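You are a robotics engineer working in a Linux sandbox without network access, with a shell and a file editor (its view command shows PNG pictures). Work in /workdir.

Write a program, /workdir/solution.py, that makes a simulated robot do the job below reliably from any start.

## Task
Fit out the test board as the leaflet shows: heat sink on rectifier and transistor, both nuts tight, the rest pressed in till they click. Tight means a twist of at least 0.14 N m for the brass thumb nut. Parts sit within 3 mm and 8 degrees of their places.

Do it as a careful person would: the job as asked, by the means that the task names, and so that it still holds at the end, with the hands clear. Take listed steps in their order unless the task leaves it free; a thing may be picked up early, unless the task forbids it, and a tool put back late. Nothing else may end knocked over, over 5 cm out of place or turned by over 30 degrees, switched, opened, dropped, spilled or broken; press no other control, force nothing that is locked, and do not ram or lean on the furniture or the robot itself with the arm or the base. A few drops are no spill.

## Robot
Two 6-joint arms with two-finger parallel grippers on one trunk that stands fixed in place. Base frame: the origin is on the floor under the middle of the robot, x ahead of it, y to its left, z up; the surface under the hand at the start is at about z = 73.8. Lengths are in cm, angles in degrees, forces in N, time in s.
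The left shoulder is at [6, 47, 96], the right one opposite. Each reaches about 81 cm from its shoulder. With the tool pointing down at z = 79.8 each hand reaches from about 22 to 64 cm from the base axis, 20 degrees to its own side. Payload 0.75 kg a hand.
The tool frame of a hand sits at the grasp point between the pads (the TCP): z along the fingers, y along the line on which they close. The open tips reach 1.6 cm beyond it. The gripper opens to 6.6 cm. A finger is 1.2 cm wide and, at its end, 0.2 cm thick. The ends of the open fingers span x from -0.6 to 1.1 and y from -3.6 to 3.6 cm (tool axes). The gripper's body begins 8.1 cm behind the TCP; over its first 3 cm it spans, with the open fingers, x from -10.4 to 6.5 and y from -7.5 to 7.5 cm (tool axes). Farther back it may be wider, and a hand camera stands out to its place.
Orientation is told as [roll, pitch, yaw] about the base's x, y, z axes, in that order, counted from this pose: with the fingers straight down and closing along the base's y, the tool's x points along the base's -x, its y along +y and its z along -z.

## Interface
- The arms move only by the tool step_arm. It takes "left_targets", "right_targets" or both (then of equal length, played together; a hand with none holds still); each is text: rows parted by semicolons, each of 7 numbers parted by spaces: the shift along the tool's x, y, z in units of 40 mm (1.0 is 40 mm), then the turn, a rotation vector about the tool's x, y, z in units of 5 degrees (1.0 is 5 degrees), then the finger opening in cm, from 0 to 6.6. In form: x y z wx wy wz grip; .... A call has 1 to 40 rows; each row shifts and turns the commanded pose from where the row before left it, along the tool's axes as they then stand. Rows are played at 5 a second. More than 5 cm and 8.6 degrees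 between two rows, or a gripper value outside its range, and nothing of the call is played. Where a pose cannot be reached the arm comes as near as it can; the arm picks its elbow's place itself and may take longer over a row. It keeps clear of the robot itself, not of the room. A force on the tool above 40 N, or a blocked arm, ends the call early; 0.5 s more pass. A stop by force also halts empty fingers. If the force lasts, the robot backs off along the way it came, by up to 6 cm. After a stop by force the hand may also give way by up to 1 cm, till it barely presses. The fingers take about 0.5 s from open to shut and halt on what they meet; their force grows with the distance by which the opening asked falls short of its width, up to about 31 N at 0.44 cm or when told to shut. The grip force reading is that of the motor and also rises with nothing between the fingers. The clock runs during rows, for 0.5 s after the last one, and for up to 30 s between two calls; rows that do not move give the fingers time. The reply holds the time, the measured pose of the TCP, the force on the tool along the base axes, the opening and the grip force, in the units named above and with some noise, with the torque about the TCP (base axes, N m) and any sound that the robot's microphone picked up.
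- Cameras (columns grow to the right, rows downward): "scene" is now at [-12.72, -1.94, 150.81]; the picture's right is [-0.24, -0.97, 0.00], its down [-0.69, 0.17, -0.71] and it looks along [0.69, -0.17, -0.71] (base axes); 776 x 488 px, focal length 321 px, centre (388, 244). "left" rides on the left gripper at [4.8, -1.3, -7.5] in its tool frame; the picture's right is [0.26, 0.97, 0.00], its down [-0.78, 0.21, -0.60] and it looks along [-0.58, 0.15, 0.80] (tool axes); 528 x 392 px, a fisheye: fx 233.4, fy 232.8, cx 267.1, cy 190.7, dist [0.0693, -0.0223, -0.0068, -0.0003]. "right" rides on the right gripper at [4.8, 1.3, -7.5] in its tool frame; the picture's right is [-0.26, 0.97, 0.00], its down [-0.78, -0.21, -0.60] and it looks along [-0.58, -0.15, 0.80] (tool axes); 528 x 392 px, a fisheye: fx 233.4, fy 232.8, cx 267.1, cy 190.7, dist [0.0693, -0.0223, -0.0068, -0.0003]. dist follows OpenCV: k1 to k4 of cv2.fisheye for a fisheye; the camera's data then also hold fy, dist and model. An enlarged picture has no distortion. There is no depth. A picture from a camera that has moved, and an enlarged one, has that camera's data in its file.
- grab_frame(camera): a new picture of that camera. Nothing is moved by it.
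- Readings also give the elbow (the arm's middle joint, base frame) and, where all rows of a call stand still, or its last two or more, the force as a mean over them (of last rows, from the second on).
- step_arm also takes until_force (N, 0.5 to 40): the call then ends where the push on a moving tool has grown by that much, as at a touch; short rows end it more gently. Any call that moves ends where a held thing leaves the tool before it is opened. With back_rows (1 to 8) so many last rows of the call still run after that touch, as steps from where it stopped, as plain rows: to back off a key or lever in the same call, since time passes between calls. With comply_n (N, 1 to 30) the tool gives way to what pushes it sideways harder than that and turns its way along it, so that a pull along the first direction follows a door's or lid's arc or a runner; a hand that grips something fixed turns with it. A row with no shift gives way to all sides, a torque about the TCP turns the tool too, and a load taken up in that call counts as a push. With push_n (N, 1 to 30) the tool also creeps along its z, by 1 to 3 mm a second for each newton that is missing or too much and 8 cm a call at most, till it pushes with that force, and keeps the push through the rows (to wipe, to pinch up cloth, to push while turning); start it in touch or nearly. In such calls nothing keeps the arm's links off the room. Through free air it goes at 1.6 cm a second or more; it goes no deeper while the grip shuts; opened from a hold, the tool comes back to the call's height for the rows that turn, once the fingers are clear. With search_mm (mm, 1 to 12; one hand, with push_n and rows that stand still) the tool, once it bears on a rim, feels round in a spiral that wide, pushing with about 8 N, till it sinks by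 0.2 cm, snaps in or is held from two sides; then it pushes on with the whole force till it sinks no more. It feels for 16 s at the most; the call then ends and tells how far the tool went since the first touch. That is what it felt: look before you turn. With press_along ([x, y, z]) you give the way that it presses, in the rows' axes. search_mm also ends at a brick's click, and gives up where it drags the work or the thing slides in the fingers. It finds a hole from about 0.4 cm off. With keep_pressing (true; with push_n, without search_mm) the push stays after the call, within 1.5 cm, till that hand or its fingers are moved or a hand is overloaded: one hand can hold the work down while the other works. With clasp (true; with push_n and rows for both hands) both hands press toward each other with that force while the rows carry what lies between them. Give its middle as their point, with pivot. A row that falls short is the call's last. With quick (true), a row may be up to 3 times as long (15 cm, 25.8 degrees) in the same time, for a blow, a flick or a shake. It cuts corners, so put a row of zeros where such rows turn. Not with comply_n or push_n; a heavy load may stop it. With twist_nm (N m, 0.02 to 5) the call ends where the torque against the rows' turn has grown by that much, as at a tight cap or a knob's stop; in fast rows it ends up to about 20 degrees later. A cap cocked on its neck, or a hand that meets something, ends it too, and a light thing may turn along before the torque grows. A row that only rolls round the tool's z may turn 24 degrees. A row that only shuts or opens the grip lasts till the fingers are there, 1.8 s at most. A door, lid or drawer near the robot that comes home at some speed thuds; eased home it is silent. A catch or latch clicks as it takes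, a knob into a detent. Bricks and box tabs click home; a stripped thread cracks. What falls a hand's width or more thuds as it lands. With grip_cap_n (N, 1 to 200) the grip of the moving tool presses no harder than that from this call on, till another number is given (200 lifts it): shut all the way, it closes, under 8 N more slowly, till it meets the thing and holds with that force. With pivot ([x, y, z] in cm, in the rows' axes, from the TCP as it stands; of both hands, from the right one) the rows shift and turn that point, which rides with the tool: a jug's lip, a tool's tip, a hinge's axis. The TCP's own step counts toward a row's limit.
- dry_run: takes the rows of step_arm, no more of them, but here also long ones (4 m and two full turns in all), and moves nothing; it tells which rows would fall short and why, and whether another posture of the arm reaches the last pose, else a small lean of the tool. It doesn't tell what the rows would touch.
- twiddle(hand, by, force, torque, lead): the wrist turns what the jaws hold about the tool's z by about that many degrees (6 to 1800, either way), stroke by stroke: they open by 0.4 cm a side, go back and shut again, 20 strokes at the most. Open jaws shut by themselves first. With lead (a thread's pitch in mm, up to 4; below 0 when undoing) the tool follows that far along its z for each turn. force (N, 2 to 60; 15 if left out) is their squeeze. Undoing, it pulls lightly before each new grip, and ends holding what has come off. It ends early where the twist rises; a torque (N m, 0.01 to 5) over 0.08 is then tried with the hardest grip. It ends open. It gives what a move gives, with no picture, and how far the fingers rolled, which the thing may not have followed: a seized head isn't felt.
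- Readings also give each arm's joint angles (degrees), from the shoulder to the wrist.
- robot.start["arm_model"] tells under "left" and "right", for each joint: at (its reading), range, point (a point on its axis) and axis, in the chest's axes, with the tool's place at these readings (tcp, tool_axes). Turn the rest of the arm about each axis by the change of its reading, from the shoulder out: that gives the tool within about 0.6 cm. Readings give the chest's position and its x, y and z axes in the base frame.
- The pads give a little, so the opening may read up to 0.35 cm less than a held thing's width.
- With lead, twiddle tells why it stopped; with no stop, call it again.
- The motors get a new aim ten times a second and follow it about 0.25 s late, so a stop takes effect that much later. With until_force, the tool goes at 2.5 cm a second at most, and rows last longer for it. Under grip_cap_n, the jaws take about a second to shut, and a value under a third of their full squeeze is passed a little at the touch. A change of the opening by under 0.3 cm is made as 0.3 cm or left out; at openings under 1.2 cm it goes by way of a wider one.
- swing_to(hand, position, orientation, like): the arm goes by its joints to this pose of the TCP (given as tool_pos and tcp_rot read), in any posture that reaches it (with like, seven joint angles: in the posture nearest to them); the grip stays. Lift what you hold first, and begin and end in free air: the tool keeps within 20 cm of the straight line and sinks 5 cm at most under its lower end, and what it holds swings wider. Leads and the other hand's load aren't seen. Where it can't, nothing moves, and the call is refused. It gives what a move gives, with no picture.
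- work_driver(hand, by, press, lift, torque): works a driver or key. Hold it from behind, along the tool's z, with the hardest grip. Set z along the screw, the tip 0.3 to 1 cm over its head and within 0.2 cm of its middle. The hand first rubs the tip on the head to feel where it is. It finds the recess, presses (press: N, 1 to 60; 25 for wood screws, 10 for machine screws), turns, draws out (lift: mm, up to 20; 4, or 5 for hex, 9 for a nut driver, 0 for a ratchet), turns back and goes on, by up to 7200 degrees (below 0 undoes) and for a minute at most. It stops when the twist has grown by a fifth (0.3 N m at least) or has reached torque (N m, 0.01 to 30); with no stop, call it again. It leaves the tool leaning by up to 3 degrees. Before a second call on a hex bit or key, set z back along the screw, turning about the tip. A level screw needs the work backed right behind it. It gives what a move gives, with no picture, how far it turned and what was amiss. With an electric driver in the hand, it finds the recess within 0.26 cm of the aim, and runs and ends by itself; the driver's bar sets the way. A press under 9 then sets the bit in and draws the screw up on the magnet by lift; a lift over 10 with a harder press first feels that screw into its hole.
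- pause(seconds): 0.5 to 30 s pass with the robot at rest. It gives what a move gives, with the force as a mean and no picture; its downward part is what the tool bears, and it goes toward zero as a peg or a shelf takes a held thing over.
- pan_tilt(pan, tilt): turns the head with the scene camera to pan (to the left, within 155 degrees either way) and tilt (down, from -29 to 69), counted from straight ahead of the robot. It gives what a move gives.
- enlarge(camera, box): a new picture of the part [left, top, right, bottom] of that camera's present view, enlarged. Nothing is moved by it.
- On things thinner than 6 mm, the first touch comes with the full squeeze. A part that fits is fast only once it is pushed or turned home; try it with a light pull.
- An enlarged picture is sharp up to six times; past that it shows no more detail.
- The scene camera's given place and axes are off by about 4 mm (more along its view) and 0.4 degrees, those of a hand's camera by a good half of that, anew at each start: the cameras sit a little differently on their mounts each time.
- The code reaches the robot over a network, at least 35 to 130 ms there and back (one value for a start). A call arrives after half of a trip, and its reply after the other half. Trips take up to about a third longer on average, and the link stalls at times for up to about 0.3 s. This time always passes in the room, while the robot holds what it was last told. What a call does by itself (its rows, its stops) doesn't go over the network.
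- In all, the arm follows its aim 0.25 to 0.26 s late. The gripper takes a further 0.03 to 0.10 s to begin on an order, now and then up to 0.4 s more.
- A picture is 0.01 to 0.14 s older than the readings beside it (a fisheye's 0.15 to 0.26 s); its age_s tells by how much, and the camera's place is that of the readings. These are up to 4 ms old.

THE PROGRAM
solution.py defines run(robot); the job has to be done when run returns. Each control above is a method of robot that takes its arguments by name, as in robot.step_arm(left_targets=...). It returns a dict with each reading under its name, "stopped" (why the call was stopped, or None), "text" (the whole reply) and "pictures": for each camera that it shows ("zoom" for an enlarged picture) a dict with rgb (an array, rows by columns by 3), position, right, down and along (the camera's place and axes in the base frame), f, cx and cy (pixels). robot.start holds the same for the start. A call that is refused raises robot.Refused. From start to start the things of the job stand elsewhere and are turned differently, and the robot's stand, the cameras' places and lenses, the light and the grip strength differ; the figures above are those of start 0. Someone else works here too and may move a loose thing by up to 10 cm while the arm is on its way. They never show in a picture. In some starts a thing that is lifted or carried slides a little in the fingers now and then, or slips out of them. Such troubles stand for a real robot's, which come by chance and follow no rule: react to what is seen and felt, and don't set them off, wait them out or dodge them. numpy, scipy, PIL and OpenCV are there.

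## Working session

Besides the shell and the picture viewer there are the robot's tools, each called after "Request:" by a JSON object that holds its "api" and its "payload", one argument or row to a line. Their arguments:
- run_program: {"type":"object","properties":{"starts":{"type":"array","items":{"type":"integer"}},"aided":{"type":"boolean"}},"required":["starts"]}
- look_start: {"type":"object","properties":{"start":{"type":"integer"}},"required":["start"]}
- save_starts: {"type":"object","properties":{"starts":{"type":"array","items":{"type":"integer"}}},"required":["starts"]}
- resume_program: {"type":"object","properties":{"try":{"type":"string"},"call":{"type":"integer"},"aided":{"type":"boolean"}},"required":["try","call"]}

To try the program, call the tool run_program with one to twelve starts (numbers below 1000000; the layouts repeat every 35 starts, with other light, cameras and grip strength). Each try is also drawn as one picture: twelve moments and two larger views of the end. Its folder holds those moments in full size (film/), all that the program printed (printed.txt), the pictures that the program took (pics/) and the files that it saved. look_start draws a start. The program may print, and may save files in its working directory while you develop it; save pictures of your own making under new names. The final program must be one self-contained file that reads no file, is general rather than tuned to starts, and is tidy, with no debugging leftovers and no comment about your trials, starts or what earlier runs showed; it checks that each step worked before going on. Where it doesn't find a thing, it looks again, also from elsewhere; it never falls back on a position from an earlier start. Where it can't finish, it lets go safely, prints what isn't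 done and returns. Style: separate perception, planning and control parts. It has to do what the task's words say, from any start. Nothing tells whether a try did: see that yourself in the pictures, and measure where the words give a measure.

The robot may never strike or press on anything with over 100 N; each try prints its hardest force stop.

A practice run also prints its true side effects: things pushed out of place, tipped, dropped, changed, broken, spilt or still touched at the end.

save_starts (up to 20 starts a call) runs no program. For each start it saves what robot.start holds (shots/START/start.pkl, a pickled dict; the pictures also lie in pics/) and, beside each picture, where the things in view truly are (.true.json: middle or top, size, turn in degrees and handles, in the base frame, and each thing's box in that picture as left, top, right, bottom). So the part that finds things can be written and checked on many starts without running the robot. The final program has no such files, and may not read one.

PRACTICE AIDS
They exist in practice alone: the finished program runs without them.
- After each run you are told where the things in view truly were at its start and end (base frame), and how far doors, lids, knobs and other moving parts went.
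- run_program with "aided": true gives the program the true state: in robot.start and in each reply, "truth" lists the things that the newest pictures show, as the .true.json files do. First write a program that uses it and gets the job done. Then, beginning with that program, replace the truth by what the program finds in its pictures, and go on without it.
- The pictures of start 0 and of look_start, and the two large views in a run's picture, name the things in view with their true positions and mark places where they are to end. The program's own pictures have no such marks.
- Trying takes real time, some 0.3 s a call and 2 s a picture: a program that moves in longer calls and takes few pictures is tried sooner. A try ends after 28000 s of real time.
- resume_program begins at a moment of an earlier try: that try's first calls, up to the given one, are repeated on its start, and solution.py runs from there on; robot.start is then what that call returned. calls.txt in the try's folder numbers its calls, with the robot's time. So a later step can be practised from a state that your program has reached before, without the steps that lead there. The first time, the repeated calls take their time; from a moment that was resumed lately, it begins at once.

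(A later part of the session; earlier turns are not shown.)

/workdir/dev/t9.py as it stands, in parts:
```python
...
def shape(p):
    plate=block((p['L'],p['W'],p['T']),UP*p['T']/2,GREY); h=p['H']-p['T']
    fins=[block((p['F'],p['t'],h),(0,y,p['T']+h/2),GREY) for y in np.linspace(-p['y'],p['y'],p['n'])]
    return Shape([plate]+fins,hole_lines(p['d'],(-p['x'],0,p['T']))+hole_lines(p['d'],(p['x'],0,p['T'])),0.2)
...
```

Request:
{"api": "run_program", "payload": {
  "starts": [20,21,22,23,24,25,26,27,28,29,30,31]
}}

```text
start 20: the program ran to its end; ended at 2690 s after 1078 calls; force stops 0; side effects: none; picture: runs/053_start20/film.png
truly, at the start (base frame, cm): bridge rectifier middle [42.9, -36.6, 74.1], turned 61.0 degrees; power transistor middle [34.0, 29.7, 74.4], turned 165.0 degrees; long heat sink middle [40.3, 7.2, 75.0], turned -74.0 degrees; choke coil middle [45.3, -15.6, 74.7], turned -98.0 degrees; black box capacitor middle [34.4, -25.4, 74.6], turned 38.0 degrees; black box capacitor middle [42.2, 21.4, 74.6], turned -166.0 degrees; grey box capacitor middle [45.4, -9.3, 75.3], turned -80.0 degrees; small transformer middle [51.2, -11.3, 75.1], turned -95.0 degrees; yellow box capacitor middle [49.4, 26.7, 74.4], turned -40.0 degrees; plug-in relay middle [50.9, -24.1, 74.8], turned 126.0 degrees; blue can capacitor middle [47.8, 18.5, 74.6], turned -113.0 degrees; blue can capacitor middle [39.1, -9.7, 74.6], turned -152.0 degrees; purple can capacitor middle [37.3, 23.6, 74.4], turned -41.0 degrees; fuse carrier middle [56.9, -31.0, 74.1], turned -64.0 degrees; control card middle [56.5, -13.3, 74.2], turned -68.0 degrees; round buzzer middle [36.9, -38.0, 74.2], turned -123.0 degrees
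truly, at the end (base frame, cm): bridge rectifier middle [59.3, 10.6, 76.2], turned 0.0 degrees; power transistor middle [59.3, 6.2, 76.1], turned 90.0 degrees; long heat sink middle [59.4, 8.3, 78.0], turned -90.0 degrees; choke coil middle [59.3, -2.8, 77.5], turned 90.0 degrees; black box capacitor middle [54.5, 7.6, 76.9], turned 90.0 degrees; black box capacitor middle [54.5, 12.8, 76.9], turned 90.0 degrees; grey box capacitor middle [54.5, 2.2, 77.1], turned -90.0 degrees; small transformer middle [54.5, -3.0, 76.9], turned -90.0 degrees; yellow box capacitor middle [50.5, 13.2, 76.6], turned 90.0 degrees; plug-in relay middle [50.5, 8.6, 76.6], turned 90.0 degrees; blue can capacitor middle [50.5, 4.2, 76.9], turned 154.0 degrees; blue can capacitor middle [50.5, 0.5, 76.9], turned 132.0 degrees; purple can capacitor middle [50.5, -3.2, 76.6], turned 118.0 degrees; fuse carrier middle [47.1, 12.8, 76.5], turned 90.0 degrees; control card middle [47.1, 6.2, 77.3], turned -90.0 degrees; round buzzer middle [47.1, -0.8, 76.3], turned 150.0 degrees
The board is fitted out.

start 21: the program ran to its end; ended at 2549 s after 970 calls; force stops 0; side effects: none; picture: runs/053_start21/film.png
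truly, at the start (base frame, cm): bridge rectifier middle [43.0, -27.2, 74.4], turned 171.0 degrees; power transistor middle [36.7, 14.3, 74.4], turned 0.0 degrees; long heat sink middle [38.5, 1.0, 75.0], turned -90.0 degrees; choke coil middle [47.7, -18.5, 75.7], turned -82.0 degrees; black box capacitor middle [49.2, -26.9, 74.6], turned -82.0 degrees; black box capacitor middle [41.4, 24.0, 74.6], turned 126.0 degrees; grey box capacitor middle [42.3, -46.2, 74.6], turned -42.0 degrees; small transformer middle [42.4, -10.9, 75.1], turned -85.0 degrees; yellow box capacitor middle [50.7, 13.9, 74.4], turned 56.0 degrees; plug-in relay middle [35.8, -21.9, 74.8], turned -89.0 degrees; blue can capacitor middle [42.1, 17.6, 74.6], turned 136.0 degrees; blue can capacitor middle [57.1, -20.7, 74.6], turned 96.0 degrees; purple can capacitor middle [43.7, 12.8, 74.4], turned 166.0 degrees; fuse carrier middle [41.9, -34.0, 74.4], turned -109.0 degrees; control card middle [41.7, -19.8, 74.2], turned -56.0 degrees; round buzzer middle [39.0, -38.5, 74.4], turned 87.0 degrees
truly, at the end (base frame, cm): bridge rectifier middle [59.3, 5.6, 76.2], turned -90.0 degrees; power transistor middle [59.3, 1.2, 76.2], turned -90.0 degrees; long heat sink middle [59.4, 3.2, 78.0], turned -90.0 degrees; choke coil middle [59.3, -7.8, 77.5], turned -90.0 degrees; black box capacitor middle [54.5, 2.6, 76.9], turned 90.0 degrees; black box capacitor middle [54.5, 7.8, 76.9], turned 90.0 degrees; grey box capacitor middle [54.5, -2.8, 77.1], turned 90.0 degrees; small transformer middle [54.5, -8.0, 76.9], turned -90.0 degrees; yellow box capacitor middle [50.5, 8.2, 76.6], turned 90.0 degrees; plug-in relay middle [50.5, 3.6, 76.6], turned 90.0 degrees; blue can capacitor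 middle [50.5, -0.8, 76.9], turned 94.0 degrees; blue can capacitor middle [50.5, -4.5, 76.9], turned 169.0 degrees; purple can capacitor middle [50.5, -8.2, 76.6], turned 175.0 degrees; fuse carrier middle [47.1, 7.8, 76.5], turned -90.0 degrees; control card middle [47.1, 1.2, 77.3], turned 90.0 degrees; round buzzer middle [47.1, -5.8, 76.3], turned 155.0 degrees
Trouble: the black capacitor isn't where it was seen
The board is fitted out.

start 22: the program ran to its end; ended at 2735 s after 1063 calls; force stops 0; side effects: none; picture: runs/053_start22/film.png
truly, at the start (base frame, cm): bridge rectifier middle [36.9, -19.3, 74.4], turned -23.0 degrees; power transistor middle [37.3, 1.7, 74.4], turned 165.0 degrees; long heat sink middle [41.5, -8.4, 75.0], turned -85.0 degrees; choke coil middle [42.2, -27.4, 74.7], turned 78.0 degrees; black box capacitor middle [52.2, -40.6, 74.6], turned 175.0 degrees; black box capacitor middle [48.3, 13.9, 74.6], turned -54.0 degrees; grey box capacitor middle [45.2, -41.2, 74.9], turned -119.0 degrees; small transformer middle [38.0, -44.2, 75.0], turned 51.0 degrees; yellow box capacitor middle [50.6, 8.6, 74.4], turned 4.0 degrees; plug-in relay middle [42.9, -46.6, 74.5], turned 141.0 degrees; blue can capacitor middle [42.3, 5.3, 74.6], turned -120.0 degrees; blue can capacitor middle [56.2, -23.1, 74.6], turned 93.0 degrees; purple can capacitor middle [42.1, 10.0, 74.4], turned -100.0 degrees; fuse carrier middle [51.8, -20.2, 74.4], turned -98.0 degrees; control card middle [47.3, -34.3, 74.2], turned -20.0 degrees; round buzzer middle [46.7, -23.5, 74.5], turned 1.0 degrees
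truly, at the end (base frame, cm): bridge rectifier middle [59.3, 0.6, 76.2], turned -90.0 degrees; power transistor middle [59.3, -3.8, 76.2], turned 90.0 degrees; long heat sink middle [59.3, -1.8, 78.0], turned -90.0 degrees; choke coil middle [59.3, -12.8, 77.5], turned 90.0 degrees; black box capacitor middle [54.5, -2.4, 76.9], turned 90.0 degrees; black box capacitor middle [54.5, 2.8, 76.9], turned 91.0 degrees; grey box capacitor middle [54.5, -7.8, 77.1], turned 90.0 degrees; small transformer middle [54.5, -13.0, 76.9], turned 90.0 degrees; yellow box capacitor middle [50.5, 3.2, 76.6], turned 90.0 degrees; plug-in relay middle [50.5, -1.4, 76.6], turned 90.0 degrees; blue can capacitor middle [50.5, -5.8, 76.9], turned -162.0 degrees; blue can capacitor middle [50.5, -9.5, 76.9], turned 177.0 degrees; purple can capacitor middle [50.5, -13.2, 76.6], turned 137.0 degrees; fuse carrier middle [47.1, 2.8, 76.5], turned 90.0 degrees; control card middle [47.1, -3.8, 77.3], turned 90.0 degrees; round buzzer middle [47.1, -10.8, 76.3], turned -174.0 degrees
Trouble: no rectifier is found
Trouble: no rectifier is found
The board is fitted out.

start 23: the program ran to its end; ended at 1990 s after 814 calls; force stops 0; side effects: none; picture: runs/053_start23/film.png
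truly, at the start (base frame, cm): bridge rectifier middle [32.1, -21.5, 74.4], turned 172.0 degrees; power transistor middle [26.6, 18.9, 74.4], turned 19.0 degrees; long heat sink middle [29.3, 1.3, 75.0], turned -92.0 degrees; choke coil middle [44.6, -44.6, 74.4], turned 98.0 degrees; black box capacitor middle [27.5, -24.2, 74.6], turned -93.0 degrees; black box capacitor middle [42.0, 16.9, 74.6], turned 116.0 degrees; grey box capacitor middle [22.7, -13.2, 74.9], turned 96.0 degrees; small transformer middle [29.8, -37.7, 75.1], turned 13.0 degrees; yellow box capacitor middle [26.3, 11.0, 74.4], turned -17.0 degrees; plug-in relay middle [45.6, -32.2, 74.7], turned -48.0 degrees; blue can capacitor middle [43.4, 24.5, 74.6], turned -169.0 degrees; blue can capacitor middle [25.0, -29.2, 74.6], turned 125.0 degrees; purple can capacitor middle [36.3, 15.9, 74.4], turned 23.0 degrees; fuse carrier middle [47.4, -18.9, 74.4], turned -39.0 degrees; control card middle [39.5, -16.4, 74.2], turned -111.0 degrees; round buzzer middle [37.6, -29.6, 74.5], turned -117.0 degrees
truly, at the end (base frame, cm): bridge rectifier middle [49.3, 5.6, 76.2], turned -90.0 degrees; power transistor middle [49.3, 1.2, 76.1], turned 90.0 degrees; long heat sink middle [49.3, 3.2, 78.0], turned 91.0 degrees; choke coil middle [49.3, -7.8, 77.5], turned 90.0 degrees; black box capacitor middle [44.5, 2.6, 76.9], turned 90.0 degrees; black box capacitor middle [44.5, 7.8, 76.9], turned 90.0 degrees; grey box capacitor middle [44.5, -2.8, 77.1], turned 90.0 degrees; small transformer middle [44.5, -8.0, 76.9], turned 90.0 degrees; yellow box capacitor middle [40.5, 8.2, 76.6], turned 90.0 degrees; plug-in relay middle [40.5, 3.6, 76.6], turned 90.0 degrees; blue can capacitor middle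 [40.5, -0.8, 76.9], turned 157.0 degrees; blue can capacitor middle [40.5, -4.5, 76.9], turned 152.0 degrees; purple can capacitor middle [40.5, -8.2, 76.6], turned 151.0 degrees; fuse carrier middle [37.1, 7.8, 76.5], turned 90.0 degrees; control card middle [37.1, 1.2, 77.3], turned 90.0 degrees; round buzzer middle [37.1, -5.8, 76.3], turned 102.0 degrees
The board is fitted out.

start 24: the program ran to its end; ended at 3330 s after 1418 calls; force stops 0; side effects: none; picture: runs/053_start24/film.png
truly, at the start (base frame, cm): bridge rectifier middle [45.7, -15.6, 74.4], turned -116.0 degrees; power transistor middle [46.7, 20.2, 74.4], turned -145.0 degrees; long heat sink middle [41.8, 8.7, 75.0], turned -65.0 degrees; choke coil middle [44.6, -32.2, 74.7], turned -75.0 degrees; black box capacitor middle [52.2, -37.2, 74.6], turned 101.0 degrees; black box capacitor middle [47.0, 25.6, 74.6], turned 177.0 degrees; grey box capacitor middle [58.3, -39.6, 74.8], turned 17.0 degrees; small transformer middle [56.1, -16.4, 75.1], turned -138.0 degrees; yellow box capacitor middle [54.1, 23.1, 74.4], turned -30.0 degrees; plug-in relay middle [50.7, -14.1, 74.8], turned -19.0 degrees; blue can capacitor middle [47.5, -2.6, 74.6], turned -32.0 degrees; blue can capacitor middle [52.9, -43.9, 74.3], turned -13.0 degrees; purple can capacitor middle [47.8, -8.7, 74.4], turned 158.0 degrees; fuse carrier middle [43.2, -45.6, 74.1], turned -130.0 degrees; control card middle [50.4, -24.2, 74.2], turned -54.0 degrees; round buzzer middle [58.3, -33.2, 74.5], turned 124.0 degrees
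truly, at the end (base frame, cm): bridge rectifier middle [64.3, 5.6, 76.2], turned -90.0 degrees; power transistor middle [64.3, 1.2, 76.1], turned -90.0 degrees; long heat sink middle [64.4, 3.3, 78.0], turned -90.0 degrees; choke coil middle [64.3, -7.8, 77.5], turned 90.0 degrees; black box capacitor middle [59.5, 2.6, 76.9], turned 90.0 degrees; black box capacitor middle [59.5, 7.8, 76.9], turned 90.0 degrees; grey box capacitor middle [59.5, -2.8, 77.1], turned 90.0 degrees; small transformer middle [59.5, -8.0, 76.9], turned -90.0 degrees; yellow box capacitor middle [55.5, 8.2, 76.6], turned 90.0 degrees; plug-in relay middle [55.5, 3.6, 76.6], turned -90.0 degrees; blue can capacitor middle [55.5, -0.8, 76.9], turned 122.0 degrees; blue can capacitor middle [55.5, -4.5, 76.9], turned -167.0 degrees; purple can capacitor middle [55.5, -8.2, 76.6], turned 104.0 degrees; fuse carrier middle [52.1, 7.8, 76.5], turned -90.0 degrees; control card middle [52.1, 1.2, 77.3], turned 90.0 degrees; round buzzer middle [52.1, -5.8, 76.3], turned 82.0 degrees
Trouble: the left arm stopped: stopped in row 3 (left hand): the held thing left the tool; the commanded pose is now the measured one
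The board is fitted out.

start 25: the program ran to its end; ended at 2002 s after 839 calls; force stops 0; side effects: none; picture: runs/053_start25/film.png
truly, at the start (base frame, cm): bridge rectifier middle [32.2, -5.0, 74.4], turned -144.0 degrees; power transistor middle [35.8, 37.9, 74.4], turned -161.0 degrees; long heat sink middle [31.4, 14.8, 75.0], turned -89.0 degrees; choke coil middle [32.8, -13.1, 74.7], turned -43.0 degrees; black box capacitor middle [31.1, -28.1, 74.3], turned 156.0 degrees; black box capacitor middle [39.6, 43.3, 74.6], turned -179.0 degrees; grey box capacitor middle [29.7, 4.1, 74.9], turned -91.0 degrees; small transformer middle [39.6, -12.4, 75.1], turned 20.0 degrees; yellow box capacitor middle [33.0, 29.8, 74.4], turned -53.0 degrees; plug-in relay middle [26.3, -17.8, 74.8], turned -137.0 degrees; blue can capacitor middle [41.9, 37.5, 74.6], turned -41.0 degrees; blue can capacitor middle [39.1, -18.5, 74.6], turned 68.0 degrees; purple can capacitor middle [27.6, 33.2, 74.4], turned 77.0 degrees; fuse carrier middle [34.3, -19.1, 74.4], turned 138.0 degrees; control card middle [40.8, -0.2, 74.2], turned 74.0 degrees; round buzzer middle [27.6, -6.1, 74.5], turned 40.0 degrees
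truly, at the end (base frame, cm): bridge rectifier middle [49.3, 20.6, 76.2], turned 0.0 degrees; power transistor middle [49.3, 16.2, 76.1], turned 90.0 degrees; long heat sink middle [49.4, 18.2, 78.0], turned 90.0 degrees; choke coil middle [49.3, 7.2, 77.5], turned 90.0 degrees; black box capacitor middle [44.5, 17.6, 76.9], turned -90.0 degrees; black box capacitor middle [44.5, 22.8, 76.9], turned 90.0 degrees; grey box capacitor middle [44.5, 12.2, 77.1], turned 90.0 degrees; small transformer middle [44.5, 7.0, 76.9], turned 90.0 degrees; yellow box capacitor middle [40.5, 23.2, 76.6], turned 90.0 degrees; plug-in relay middle [40.5, 18.6, 76.6], turned -92.0 degrees; blue can capacitor middle [40.5, 14.2, 76.9], turned 175.0 degrees; blue can capacitor middle [40.5, 10.5, 76.9], turned -114.0 degrees; purple can capacitor middle [40.5, 6.8, 76.6], turned -78.0 degrees; fuse carrier middle [37.1, 22.8, 76.5], turned -90.0 degrees; control card middle [37.1, 16.2, 77.3], turned 90.0 degrees; round buzzer middle [37.1, 9.2, 76.3], turned -50.0 degrees
Trouble: the nut isn't where it was seen
The board is fitted out.

start 26: the program ran to its end; ended at 2562 s after 1036 calls; force stops 0; side effects: none; picture: runs/053_start26/film.png
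truly, at the start (base frame, cm): bridge rectifier middle [48.4, -22.2, 74.4], turned -153.0 degrees; power transistor middle [34.0, 28.6, 74.4], turned 62.0 degrees; long heat sink middle [39.8, 5.8, 75.0], turned -107.0 degrees; choke coil middle [53.4, -9.6, 74.7], turned -47.0 degrees; black box capacitor middle [33.9, -11.9, 74.6], turned 66.0 degrees; black box capacitor middle [41.1, 18.6, 74.6], turned 70.0 degrees; grey box capacitor middle [38.2, -24.7, 74.9], turned 148.0 degrees; small transformer middle [56.0, -31.7, 74.9], turned 99.0 degrees; yellow box capacitor middle [50.6, 29.2, 74.4], turned 101.0 degrees; plug-in relay middle [42.6, -18.4, 74.8], turned -31.0 degrees; blue can capacitor middle [45.0, 23.4, 74.6], turned -165.0 degrees; blue can capacitor middle [36.1, -6.4, 74.6], turned 41.0 degrees; purple can capacitor middle [42.1, 30.0, 74.4], turned -152.0 degrees; fuse carrier middle [46.8, -38.7, 74.1], turned -139.0 degrees; control card middle [42.6, -10.6, 74.2], turned -33.0 degrees; round buzzer middle [48.2, -11.8, 74.5], turned -133.0 degrees
truly, at the end (base frame, cm): bridge rectifier middle [59.3, 10.6, 76.2], turned -180.0 degrees; power transistor middle [59.3, 6.2, 76.2], turned -90.0 degrees; long heat sink middle [59.3, 8.3, 78.0], turned -90.0 degrees; choke coil middle [59.3, -2.8, 77.5], turned 90.0 degrees; black box capacitor middle [54.5, 7.6, 76.9], turned 90.0 degrees; black box capacitor middle [54.5, 12.8, 76.9], turned 90.0 degrees; grey box capacitor middle [54.5, 2.2, 77.1], turned 90.0 degrees; small transformer middle [54.5, -3.0, 76.9], turned 90.0 degrees; yellow box capacitor middle [50.5, 13.2, 76.6], turned 90.0 degrees; plug-in relay middle [50.5, 8.6, 76.6], turned -90.0 degrees; blue can capacitor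 middle [50.5, 4.2, 76.9], turned 172.0 degrees; blue can capacitor middle [50.5, 0.5, 76.9], turned -176.0 degrees; purple can capacitor middle [50.5, -3.2, 76.6], turned 162.0 degrees; fuse carrier middle [47.1, 12.8, 76.5], turned 89.0 degrees; control card middle [47.1, 6.2, 77.3], turned -90.0 degrees; round buzzer middle [47.1, -0.8, 76.3], turned -127.0 degrees
The board is fitted out.

start 27: the program ran to its end; ended at 2240 s after 861 calls; force stops 0; side effects: none; picture: runs/053_start27/film.png
truly, at the start (base frame, cm): bridge rectifier middle [32.1, -9.7, 74.4], turned 33.0 degrees; power transistor middle [36.5, 22.4, 74.4], turned -15.0 degrees; long heat sink middle [35.7, 10.2, 75.0], turned -87.0 degrees; choke coil middle [42.8, -17.7, 74.7], turned -21.0 degrees; black box capacitor middle [33.7, -37.6, 74.3], turned -91.0 degrees; black box capacitor middle [29.3, 32.7, 74.6], turned 143.0 degrees; grey box capacitor middle [39.8, -36.4, 74.6], turned -110.0 degrees; small transformer middle [45.0, -9.8, 75.1], turned -134.0 degrees; yellow box capacitor middle [42.1, 19.3, 74.4], turned 152.0 degrees; plug-in relay middle [37.4, -6.4, 74.8], turned -123.0 degrees; blue can capacitor middle [29.6, 13.9, 74.6], turned -76.0 degrees; blue can capacitor middle [35.7, -18.4, 74.6], turned 48.0 degrees; purple can capacitor middle [30.9, 20.4, 74.4], turned -130.0 degrees; fuse carrier middle [35.9, -22.7, 74.4], turned -3.0 degrees; control card middle [46.2, -34.8, 74.0], turned -79.0 degrees; round buzzer middle [48.1, -16.9, 74.5], turned -133.0 degrees
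truly, at the end (base frame, cm): bridge rectifier middle [54.3, 10.6, 76.2], turned 0.0 degrees; power transistor middle [54.3, 6.2, 76.1], turned 90.0 degrees; long heat sink middle [54.4, 8.3, 78.0], turned -90.0 degrees; choke coil middle [54.3, -2.8, 77.5], turned 90.0 degrees; black box capacitor middle [49.5, 7.6, 76.9], turned 90.0 degrees; black box capacitor middle [49.5, 12.8, 76.9], turned 90.0 degrees; grey box capacitor middle [49.5, 2.2, 77.1], turned 90.0 degrees; small transformer middle [49.5, -3.0, 76.9], turned 90.0 degrees; yellow box capacitor middle [45.5, 13.2, 76.6], turned 90.0 degrees; plug-in relay middle [45.5, 8.6, 76.6], turned -90.0 degrees; blue can capacitor middle [45.5, 4.2, 76.9], turned 157.0 degrees; blue can capacitor middle [45.5, 0.5, 76.9], turned -176.0 degrees; purple can capacitor middle [45.5, -3.2, 76.6], turned -177.0 degrees; fuse carrier middle [42.1, 12.8, 76.5], turned 90.0 degrees; control card middle [42.1, 6.2, 77.3], turned 90.0 degrees; round buzzer middle [42.1, -0.8, 76.3], turned -71.0 degrees
The board is fitted out.

start 28: the program ran to its end; ended at 2926 s after 1202 calls; force stops 0; side effects: none; picture: runs/053_start28/film.png
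truly, at the start (base frame, cm): bridge rectifier middle [33.7, -17.6, 74.4], turned -170.0 degrees; power transistor middle [44.0, 20.6, 74.4], turned 0.0 degrees; long heat sink middle [43.6, -19.3, 75.0], turned -9.0 degrees; choke coil middle [39.7, -6.5, 74.7], turned 68.0 degrees; black box capacitor middle [52.2, -33.2, 74.6], turned 167.0 degrees; black box capacitor middle [38.4, 20.6, 74.6], turned 44.0 degrees; grey box capacitor middle [55.3, -8.9, 74.9], turned 179.0 degrees; small transformer middle [42.1, -26.1, 75.1], turned -63.0 degrees; yellow box capacitor middle [38.8, 26.0, 74.4], turned 135.0 degrees; plug-in relay middle [34.5, -4.8, 74.8], turned -164.0 degrees; blue can capacitor middle [48.5, 32.0, 74.6], turned -17.0 degrees; blue can capacitor middle [54.2, -27.5, 74.6], turned -71.0 degrees; purple can capacitor middle [35.7, 10.6, 74.4], turned 70.0 degrees; fuse carrier middle [50.8, -13.2, 74.4], turned 172.0 degrees; control card middle [33.0, -11.9, 74.2], turned -98.0 degrees; round buzzer middle [37.5, -27.5, 74.5], turned -179.0 degrees
truly, at the end (base frame, cm): bridge rectifier middle [59.3, 10.6, 76.2], turned -90.0 degrees; power transistor middle [59.3, 6.2, 76.2], turned 90.0 degrees; long heat sink middle [59.3, 8.2, 78.0], turned -89.0 degrees; choke coil middle [59.3, -2.8, 77.5], turned 90.0 degrees; black box capacitor middle [54.5, 7.6, 76.9], turned -90.0 degrees; black box capacitor middle [54.5, 12.8, 76.9], turned 90.0 degrees; grey box capacitor middle [54.5, 2.2, 77.1], turned 90.0 degrees; small transformer middle [54.5, -3.0, 76.9], turned 90.0 degrees; yellow box capacitor middle [50.5, 13.2, 76.6], turned 90.0 degrees; plug-in relay middle [50.5, 8.6, 76.6], turned -90.0 degrees; blue can capacitor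 middle [50.5, 4.2, 76.9], turned 101.0 degrees; blue can capacitor middle [50.5, 0.5, 76.9], turned -172.0 degrees; purple can capacitor middle [50.5, -3.2, 76.6], turned -78.0 degrees; fuse carrier middle [47.1, 12.8, 76.5], turned 90.0 degrees; control card middle [47.1, 6.2, 77.3], turned -90.0 degrees; round buzzer middle [47.1, -0.8, 76.3], turned -50.0 degrees
Trouble: the control card didn't click
The board is fitted out.

start 29: the program ran to its end; ended at 2585 s after 985 calls; force stops 0; side effects: none; picture: runs/053_start29/film.png
truly, at the start (base frame, cm): bridge rectifier middle [46.4, -19.4, 74.4], turned -97.0 degrees; power transistor middle [41.6, 6.0, 74.4], turned 107.0 degrees; long heat sink middle [37.3, -5.3, 75.0], turned 115.0 degrees; choke coil middle [40.0, -21.4, 74.7], turned 125.0 degrees; black box capacitor middle [46.7, -29.4, 74.6], turned 126.0 degrees; black box capacitor middle [35.9, 12.0, 74.6], turned 62.0 degrees; grey box capacitor middle [35.4, -39.9, 74.9], turned 19.0 degrees; small transformer middle [53.3, -52.8, 74.8], turned -12.0 degrees; yellow box capacitor middle [52.1, 10.7, 74.4], turned 125.0 degrees; plug-in relay middle [51.3, -34.5, 74.8], turned -106.0 degrees; blue can capacitor middle [42.9, 19.5, 74.6], turned 61.0 degrees; blue can capacitor middle [43.4, -36.3, 74.6], turned -156.0 degrees; purple can capacitor middle [38.5, 18.8, 74.4], turned 152.0 degrees; fuse carrier middle [34.0, -20.1, 74.4], turned -94.0 degrees; control card middle [39.6, -28.3, 74.2], turned -179.0 degrees; round buzzer middle [53.0, -18.0, 74.5], turned 11.0 degrees
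truly, at the end (base frame, cm): bridge rectifier middle [59.3, 0.5, 76.1], turned 180.0 degrees; power transistor middle [59.3, -3.9, 76.1], turned 90.0 degrees; long heat sink middle [59.2, -1.8, 78.0], turned 90.0 degrees; choke coil middle [59.3, -12.8, 77.5], turned 90.0 degrees; black box capacitor middle [54.5, -2.4, 76.9], turned 90.0 degrees; black box capacitor middle [54.5, 2.8, 76.9], turned 91.0 degrees; grey box capacitor middle [54.5, -7.8, 77.1], turned 90.0 degrees; small transformer middle [54.5, -13.0, 76.9], turned 90.0 degrees; yellow box capacitor middle [50.5, 3.2, 76.6], turned 90.0 degrees; plug-in relay middle [50.5, -1.4, 76.6], turned 90.0 degrees; blue can capacitor middle [50.5, -5.8, 76.9], turned 150.0 degrees; blue can capacitor middle [50.5, -9.5, 76.9], turned 154.0 degrees; purple can capacitor middle [50.5, -13.2, 76.6], turned -73.0 degrees; fuse carrier middle [47.1, 2.8, 76.5], turned 90.0 degrees; control card middle [47.1, -3.8, 77.3], turned 90.0 degrees; round buzzer middle [47.1, -10.8, 76.3], turned -63.0 degrees
The board is fitted out.

start 30: the program ran to its end; ended at 2582 s after 983 calls; force stops 0; side effects: none; picture: runs/053_start30/film.png
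truly, at the start (base frame, cm): bridge rectifier middle [54.3, -28.2, 74.4], turned -133.0 degrees; power transistor middle [49.7, 24.9, 74.4], turned 169.0 degrees; long heat sink middle [39.7, -3.2, 75.0], turned -114.0 degrees; choke coil middle [48.3, -16.9, 74.7], turned -97.0 degrees; black box capacitor middle [48.4, -37.8, 74.6], turned -8.0 degrees; black box capacitor middle [43.6, 19.9, 75.1], turned -72.0 degrees; grey box capacitor middle [48.8, -43.4, 74.6], turned 178.0 degrees; small transformer middle [42.3, -22.5, 75.1], turned 148.0 degrees; yellow box capacitor middle [41.1, 7.3, 74.4], turned 158.0 degrees; plug-in relay middle [36.1, -37.7, 74.8], turned 140.0 degrees; blue can capacitor middle [36.2, 23.0, 74.6], turned -174.0 degrees; blue can capacitor middle [45.0, -28.2, 74.6], turned 16.0 degrees; purple can capacitor middle [49.1, 13.7, 74.4], turned 167.0 degrees; fuse carrier middle [42.0, -35.5, 74.4], turned -6.0 degrees; control card middle [36.7, -14.8, 74.2], turned 43.0 degrees; round buzzer middle [39.5, -26.9, 74.5], turned 131.0 degrees
truly, at the end (base frame, cm): bridge rectifier middle [59.3, 5.6, 76.2], turned 0.0 degrees; power transistor middle [59.3, 1.2, 76.2], turned -90.0 degrees; long heat sink middle [59.4, 3.2, 78.0], turned -90.0 degrees; choke coil middle [59.3, -7.8, 77.5], turned 89.0 degrees; black box capacitor middle [54.5, 2.6, 76.9], turned 90.0 degrees; black box capacitor middle [54.5, 7.8, 76.9], turned 90.0 degrees; grey box capacitor middle [54.5, -2.8, 77.1], turned 90.0 degrees; small transformer middle [54.5, -8.0, 76.9], turned 90.0 degrees; yellow box capacitor middle [50.5, 8.2, 76.6], turned 90.0 degrees; plug-in relay middle [50.5, 3.6, 76.6], turned 90.0 degrees; blue can capacitor middle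 [50.5, -0.8, 76.9], turned 103.0 degrees; blue can capacitor middle [50.5, -4.5, 76.9], turned 173.0 degrees; purple can capacitor middle [50.5, -8.2, 76.6], turned -80.0 degrees; fuse carrier middle [47.1, 7.8, 76.5], turned -90.0 degrees; control card middle [47.1, 1.2, 77.3], turned 90.0 degrees; round buzzer middle [47.1, -5.8, 76.3], turned -161.0 degrees
Trouble: the rectifier isn't where it was seen
The board is fitted out.

start 31: the program ran to its end; ended at 2297 s after 964 calls; force stops 0; side effects: none; picture: runs/053_start31/film.png
truly, at the start (base frame, cm): bridge rectifier middle [35.2, -1.9, 74.4], turned -95.0 degrees; power transistor middle [41.8, 31.0, 74.4], turned 53.0 degrees; long heat sink middle [31.7, 10.6, 75.0], turned -84.0 degrees; choke coil middle [46.0, -8.1, 75.7], turned -85.0 degrees; black box capacitor middle [50.8, -25.3, 74.5], turned 152.0 degrees; black box capacitor middle [38.1, 23.2, 74.6], turned 36.0 degrees; grey box capacitor middle [35.7, -8.3, 74.9], turned 150.0 degrees; small transformer middle [41.5, -6.4, 75.1], turned -47.0 degrees; yellow box capacitor middle [28.9, 34.5, 74.4], turned -142.0 degrees; plug-in relay middle [28.9, -1.0, 74.8], turned -53.0 degrees; blue can capacitor middle [36.5, 29.6, 74.6], turned -96.0 degrees; blue can capacitor middle [44.9, -14.1, 74.6], turned 23.0 degrees; purple can capacitor middle [28.3, 26.1, 74.4], turned 79.0 degrees; fuse carrier middle [43.9, -30.9, 74.1], turned 104.0 degrees; control card middle [51.6, -7.6, 74.2], turned -68.0 degrees; round buzzer middle [40.1, -23.5, 74.5], turned 72.0 degrees
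truly, at the end (base frame, cm): bridge rectifier middle [54.3, 15.6, 76.2], turned 0.0 degrees; power transistor middle [54.3, 11.2, 76.2], turned -90.0 degrees; long heat sink middle [54.2, 13.3, 78.0], turned 90.0 degrees; choke coil middle [54.3, 2.2, 77.5], turned -90.0 degrees; black box capacitor middle [49.5, 12.6, 76.9], turned 90.0 degrees; black box capacitor middle [49.5, 17.8, 76.9], turned 90.0 degrees; grey box capacitor middle [49.5, 7.2, 77.1], turned 90.0 degrees; small transformer middle [49.5, 2.0, 76.9], turned -90.0 degrees; yellow box capacitor middle [45.5, 18.2, 76.6], turned 90.0 degrees; plug-in relay middle [45.5, 13.6, 76.6], turned 90.0 degrees; blue can capacitor middle [45.5, 9.2, 76.9], turned 101.0 degrees; blue can capacitor middle [45.5, 5.5, 76.9], turned -178.0 degrees; purple can capacitor middle [45.5, 1.8, 76.6], turned 177.0 degrees; fuse carrier middle [42.1, 17.8, 76.5], turned 90.0 degrees; control card middle [42.1, 11.2, 77.3], turned -90.0 degrees; round buzzer middle [42.1, 4.2, 76.3], turned 126.0 degrees
Trouble: the heat sink doesn't go down in its place
The rectifier is no longer in its place.
The board is fitted out.
```

```bash
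cd /workdir && cmp final.py solution.py && echo same && ls runs | tail -14 && cat dev/n6.py && ls runs/053_start20 runs/053_start20/film && ls runs/053_start20/pics | tail -8
```

```text
same
051_start505
052_start505
053_start20
053_start21
053_start22
053_start23
053_start24
053_start25
053_start26
053_start27
053_start28
053_start29
053_start30
053_start31
import sys; exec(open('/workdir/dev/lib.py').read()); os.chdir('/tmp')
ims=[]
for run in sys.argv[1:]:
    pics,job,log=runinfo(run); v=view_at(run,10**6); ims.append(np.clip(v.image,0,255).astype(np.uint8))
savim(tile(ims,2))
runs/053_start20:
calls.txt
film
film.png
pics
printed.txt
solution.py

runs/053_start20/film:
00_0s.png
01_57s.png
02_138s.png
03_230s.png
04_375s.png
05_584s.png
06_942s.png
07_1165s.png
08_1448s.png
09_1784s.png
10_2199s.png
11_2690s.png
979_zoom.json
979_zoom.png
986_zoom.json
986_zoom.png
991_zoom.json
991_zoom.png
995_zoom.json
995_zoom.png
```

View /workdir/runs/053_start20/film.png

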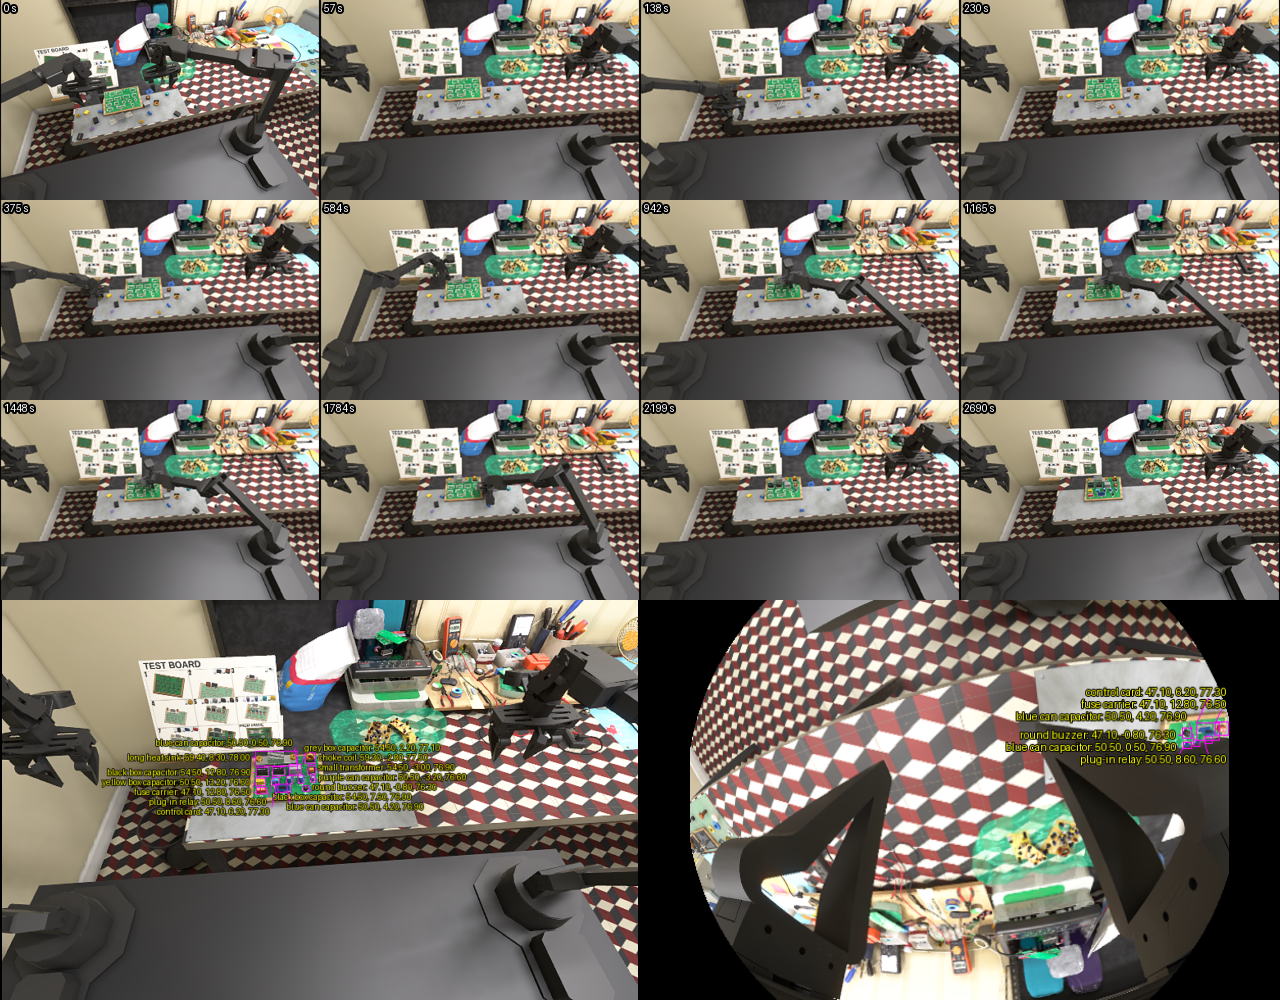

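```bash
cd /workdir && for s in 20 21 22 23 24 25 26 27 28 29 30 31; do echo "== $s"; cat runs/053_start$s/printed.txt | cut -c1-200; tail -1 runs/053_start$s/calls.txt | cut -c1-150; done; python -c "
from PIL import Image
print(Image.open('runs/053_start20/film.png').size, Image.open('runs/053_start20/film/11_2690s.png').size)"
```

```text
== 20
The board is fitted out.
1078 2689.9 s enlarge
== 21
Trouble: the black capacitor isn't where it was seen
The board is fitted out.
970 2549.3 s enlarge
== 22
Trouble: no rectifier is found
Trouble: no rectifier is found
The board is fitted out.
1063 2735.3 s enlarge
== 23
The board is fitted out.
814 1989.8 s enlarge
== 24
Trouble: the left arm stopped: stopped in row 3 (left hand): the held thing left the tool; the commanded pose is now the measured one
The board is fitted out.
1418 3329.9 s enlarge
== 25
Trouble: the nut isn't where it was seen
The board is fitted out.
839 2001.7 s enlarge
== 26
The board is fitted out.
1036 2562.5 s enlarge
== 27
The board is fitted out.
861 2239.5 s enlarge
== 28
Trouble: the control card didn't click
The board is fitted out.
1202 2926.2 s enlarge
== 29
The board is fitted out.
985 2585.1 s enlarge
== 30
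Trouble: the rectifier isn't where it was seen
The board is fitted out.
983 2581.7 s enlarge
== 31
Trouble: the heat sink doesn't go down in its place
The rectifier is no longer in its place.
The board is fitted out.
964 2296.6 s enlarge
(1280, 1000) (640, 400)
```

```bash
cd /workdir && cat > dev/endpics.py <<'EOF'
import sys, glob, os, json
import numpy as np, cv2
runs=sys.argv[2:]
ims=[]
for r in runs:
    fs=sorted(glob.glob(f'/workdir/runs/{r}/pics/*_zoom.png'), key=lambda p:int(os.path.basename(p).split('_')[0]))
    im=cv2.imread(fs[-1]); print(r, os.path.basename(fs[-1]), im.shape)
    im=cv2.resize(im,(640,int(640*im.shape[0]/im.shape[1])),interpolation=cv2.INTER_AREA)
    cv2.putText(im,r,(5,20),cv2.FONT_HERSHEY_SIMPLEX,0.6,(0,255,255),2)
    ims.append(im)
h=max(i.shape[0] for i in ims)
ims=[np.pad(i,((0,h-i.shape[0]),(0,0),(0,0))) for i in ims]
while len(ims)%2: ims.append(np.zeros_like(ims[0]))
cv2.imwrite(sys.argv[1],np.vstack([np.hstack(ims[k:k+2]) for k in range(0,len(ims),2)]))
EOF
python dev/endpics.py pics/e1.png 053_start2{0,1,2,3,4,5}; python dev/endpics.py pics/e2.png 053_start2{6,7,8,9} 053_start3{0,1}
```

```text
053_start20 1144_zoom.png (488, 776, 3)
053_start21 1036_zoom.png (488, 776, 3)
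053_start22 1125_zoom.png (488, 776, 3)
053_start23 872_zoom.png (488, 776, 3)
053_start24 1486_zoom.png (488, 776, 3)
053_start25 898_zoom.png (488, 776, 3)
053_start26 1101_zoom.png (488, 776, 3)
053_start27 922_zoom.png (488, 776, 3)
053_start28 1269_zoom.png (488, 776, 3)
053_start29 1051_zoom.png (488, 776, 3)
053_start30 1047_zoom.png (488, 776, 3)
053_start31 1026_zoom.png (488, 776, 3)
```

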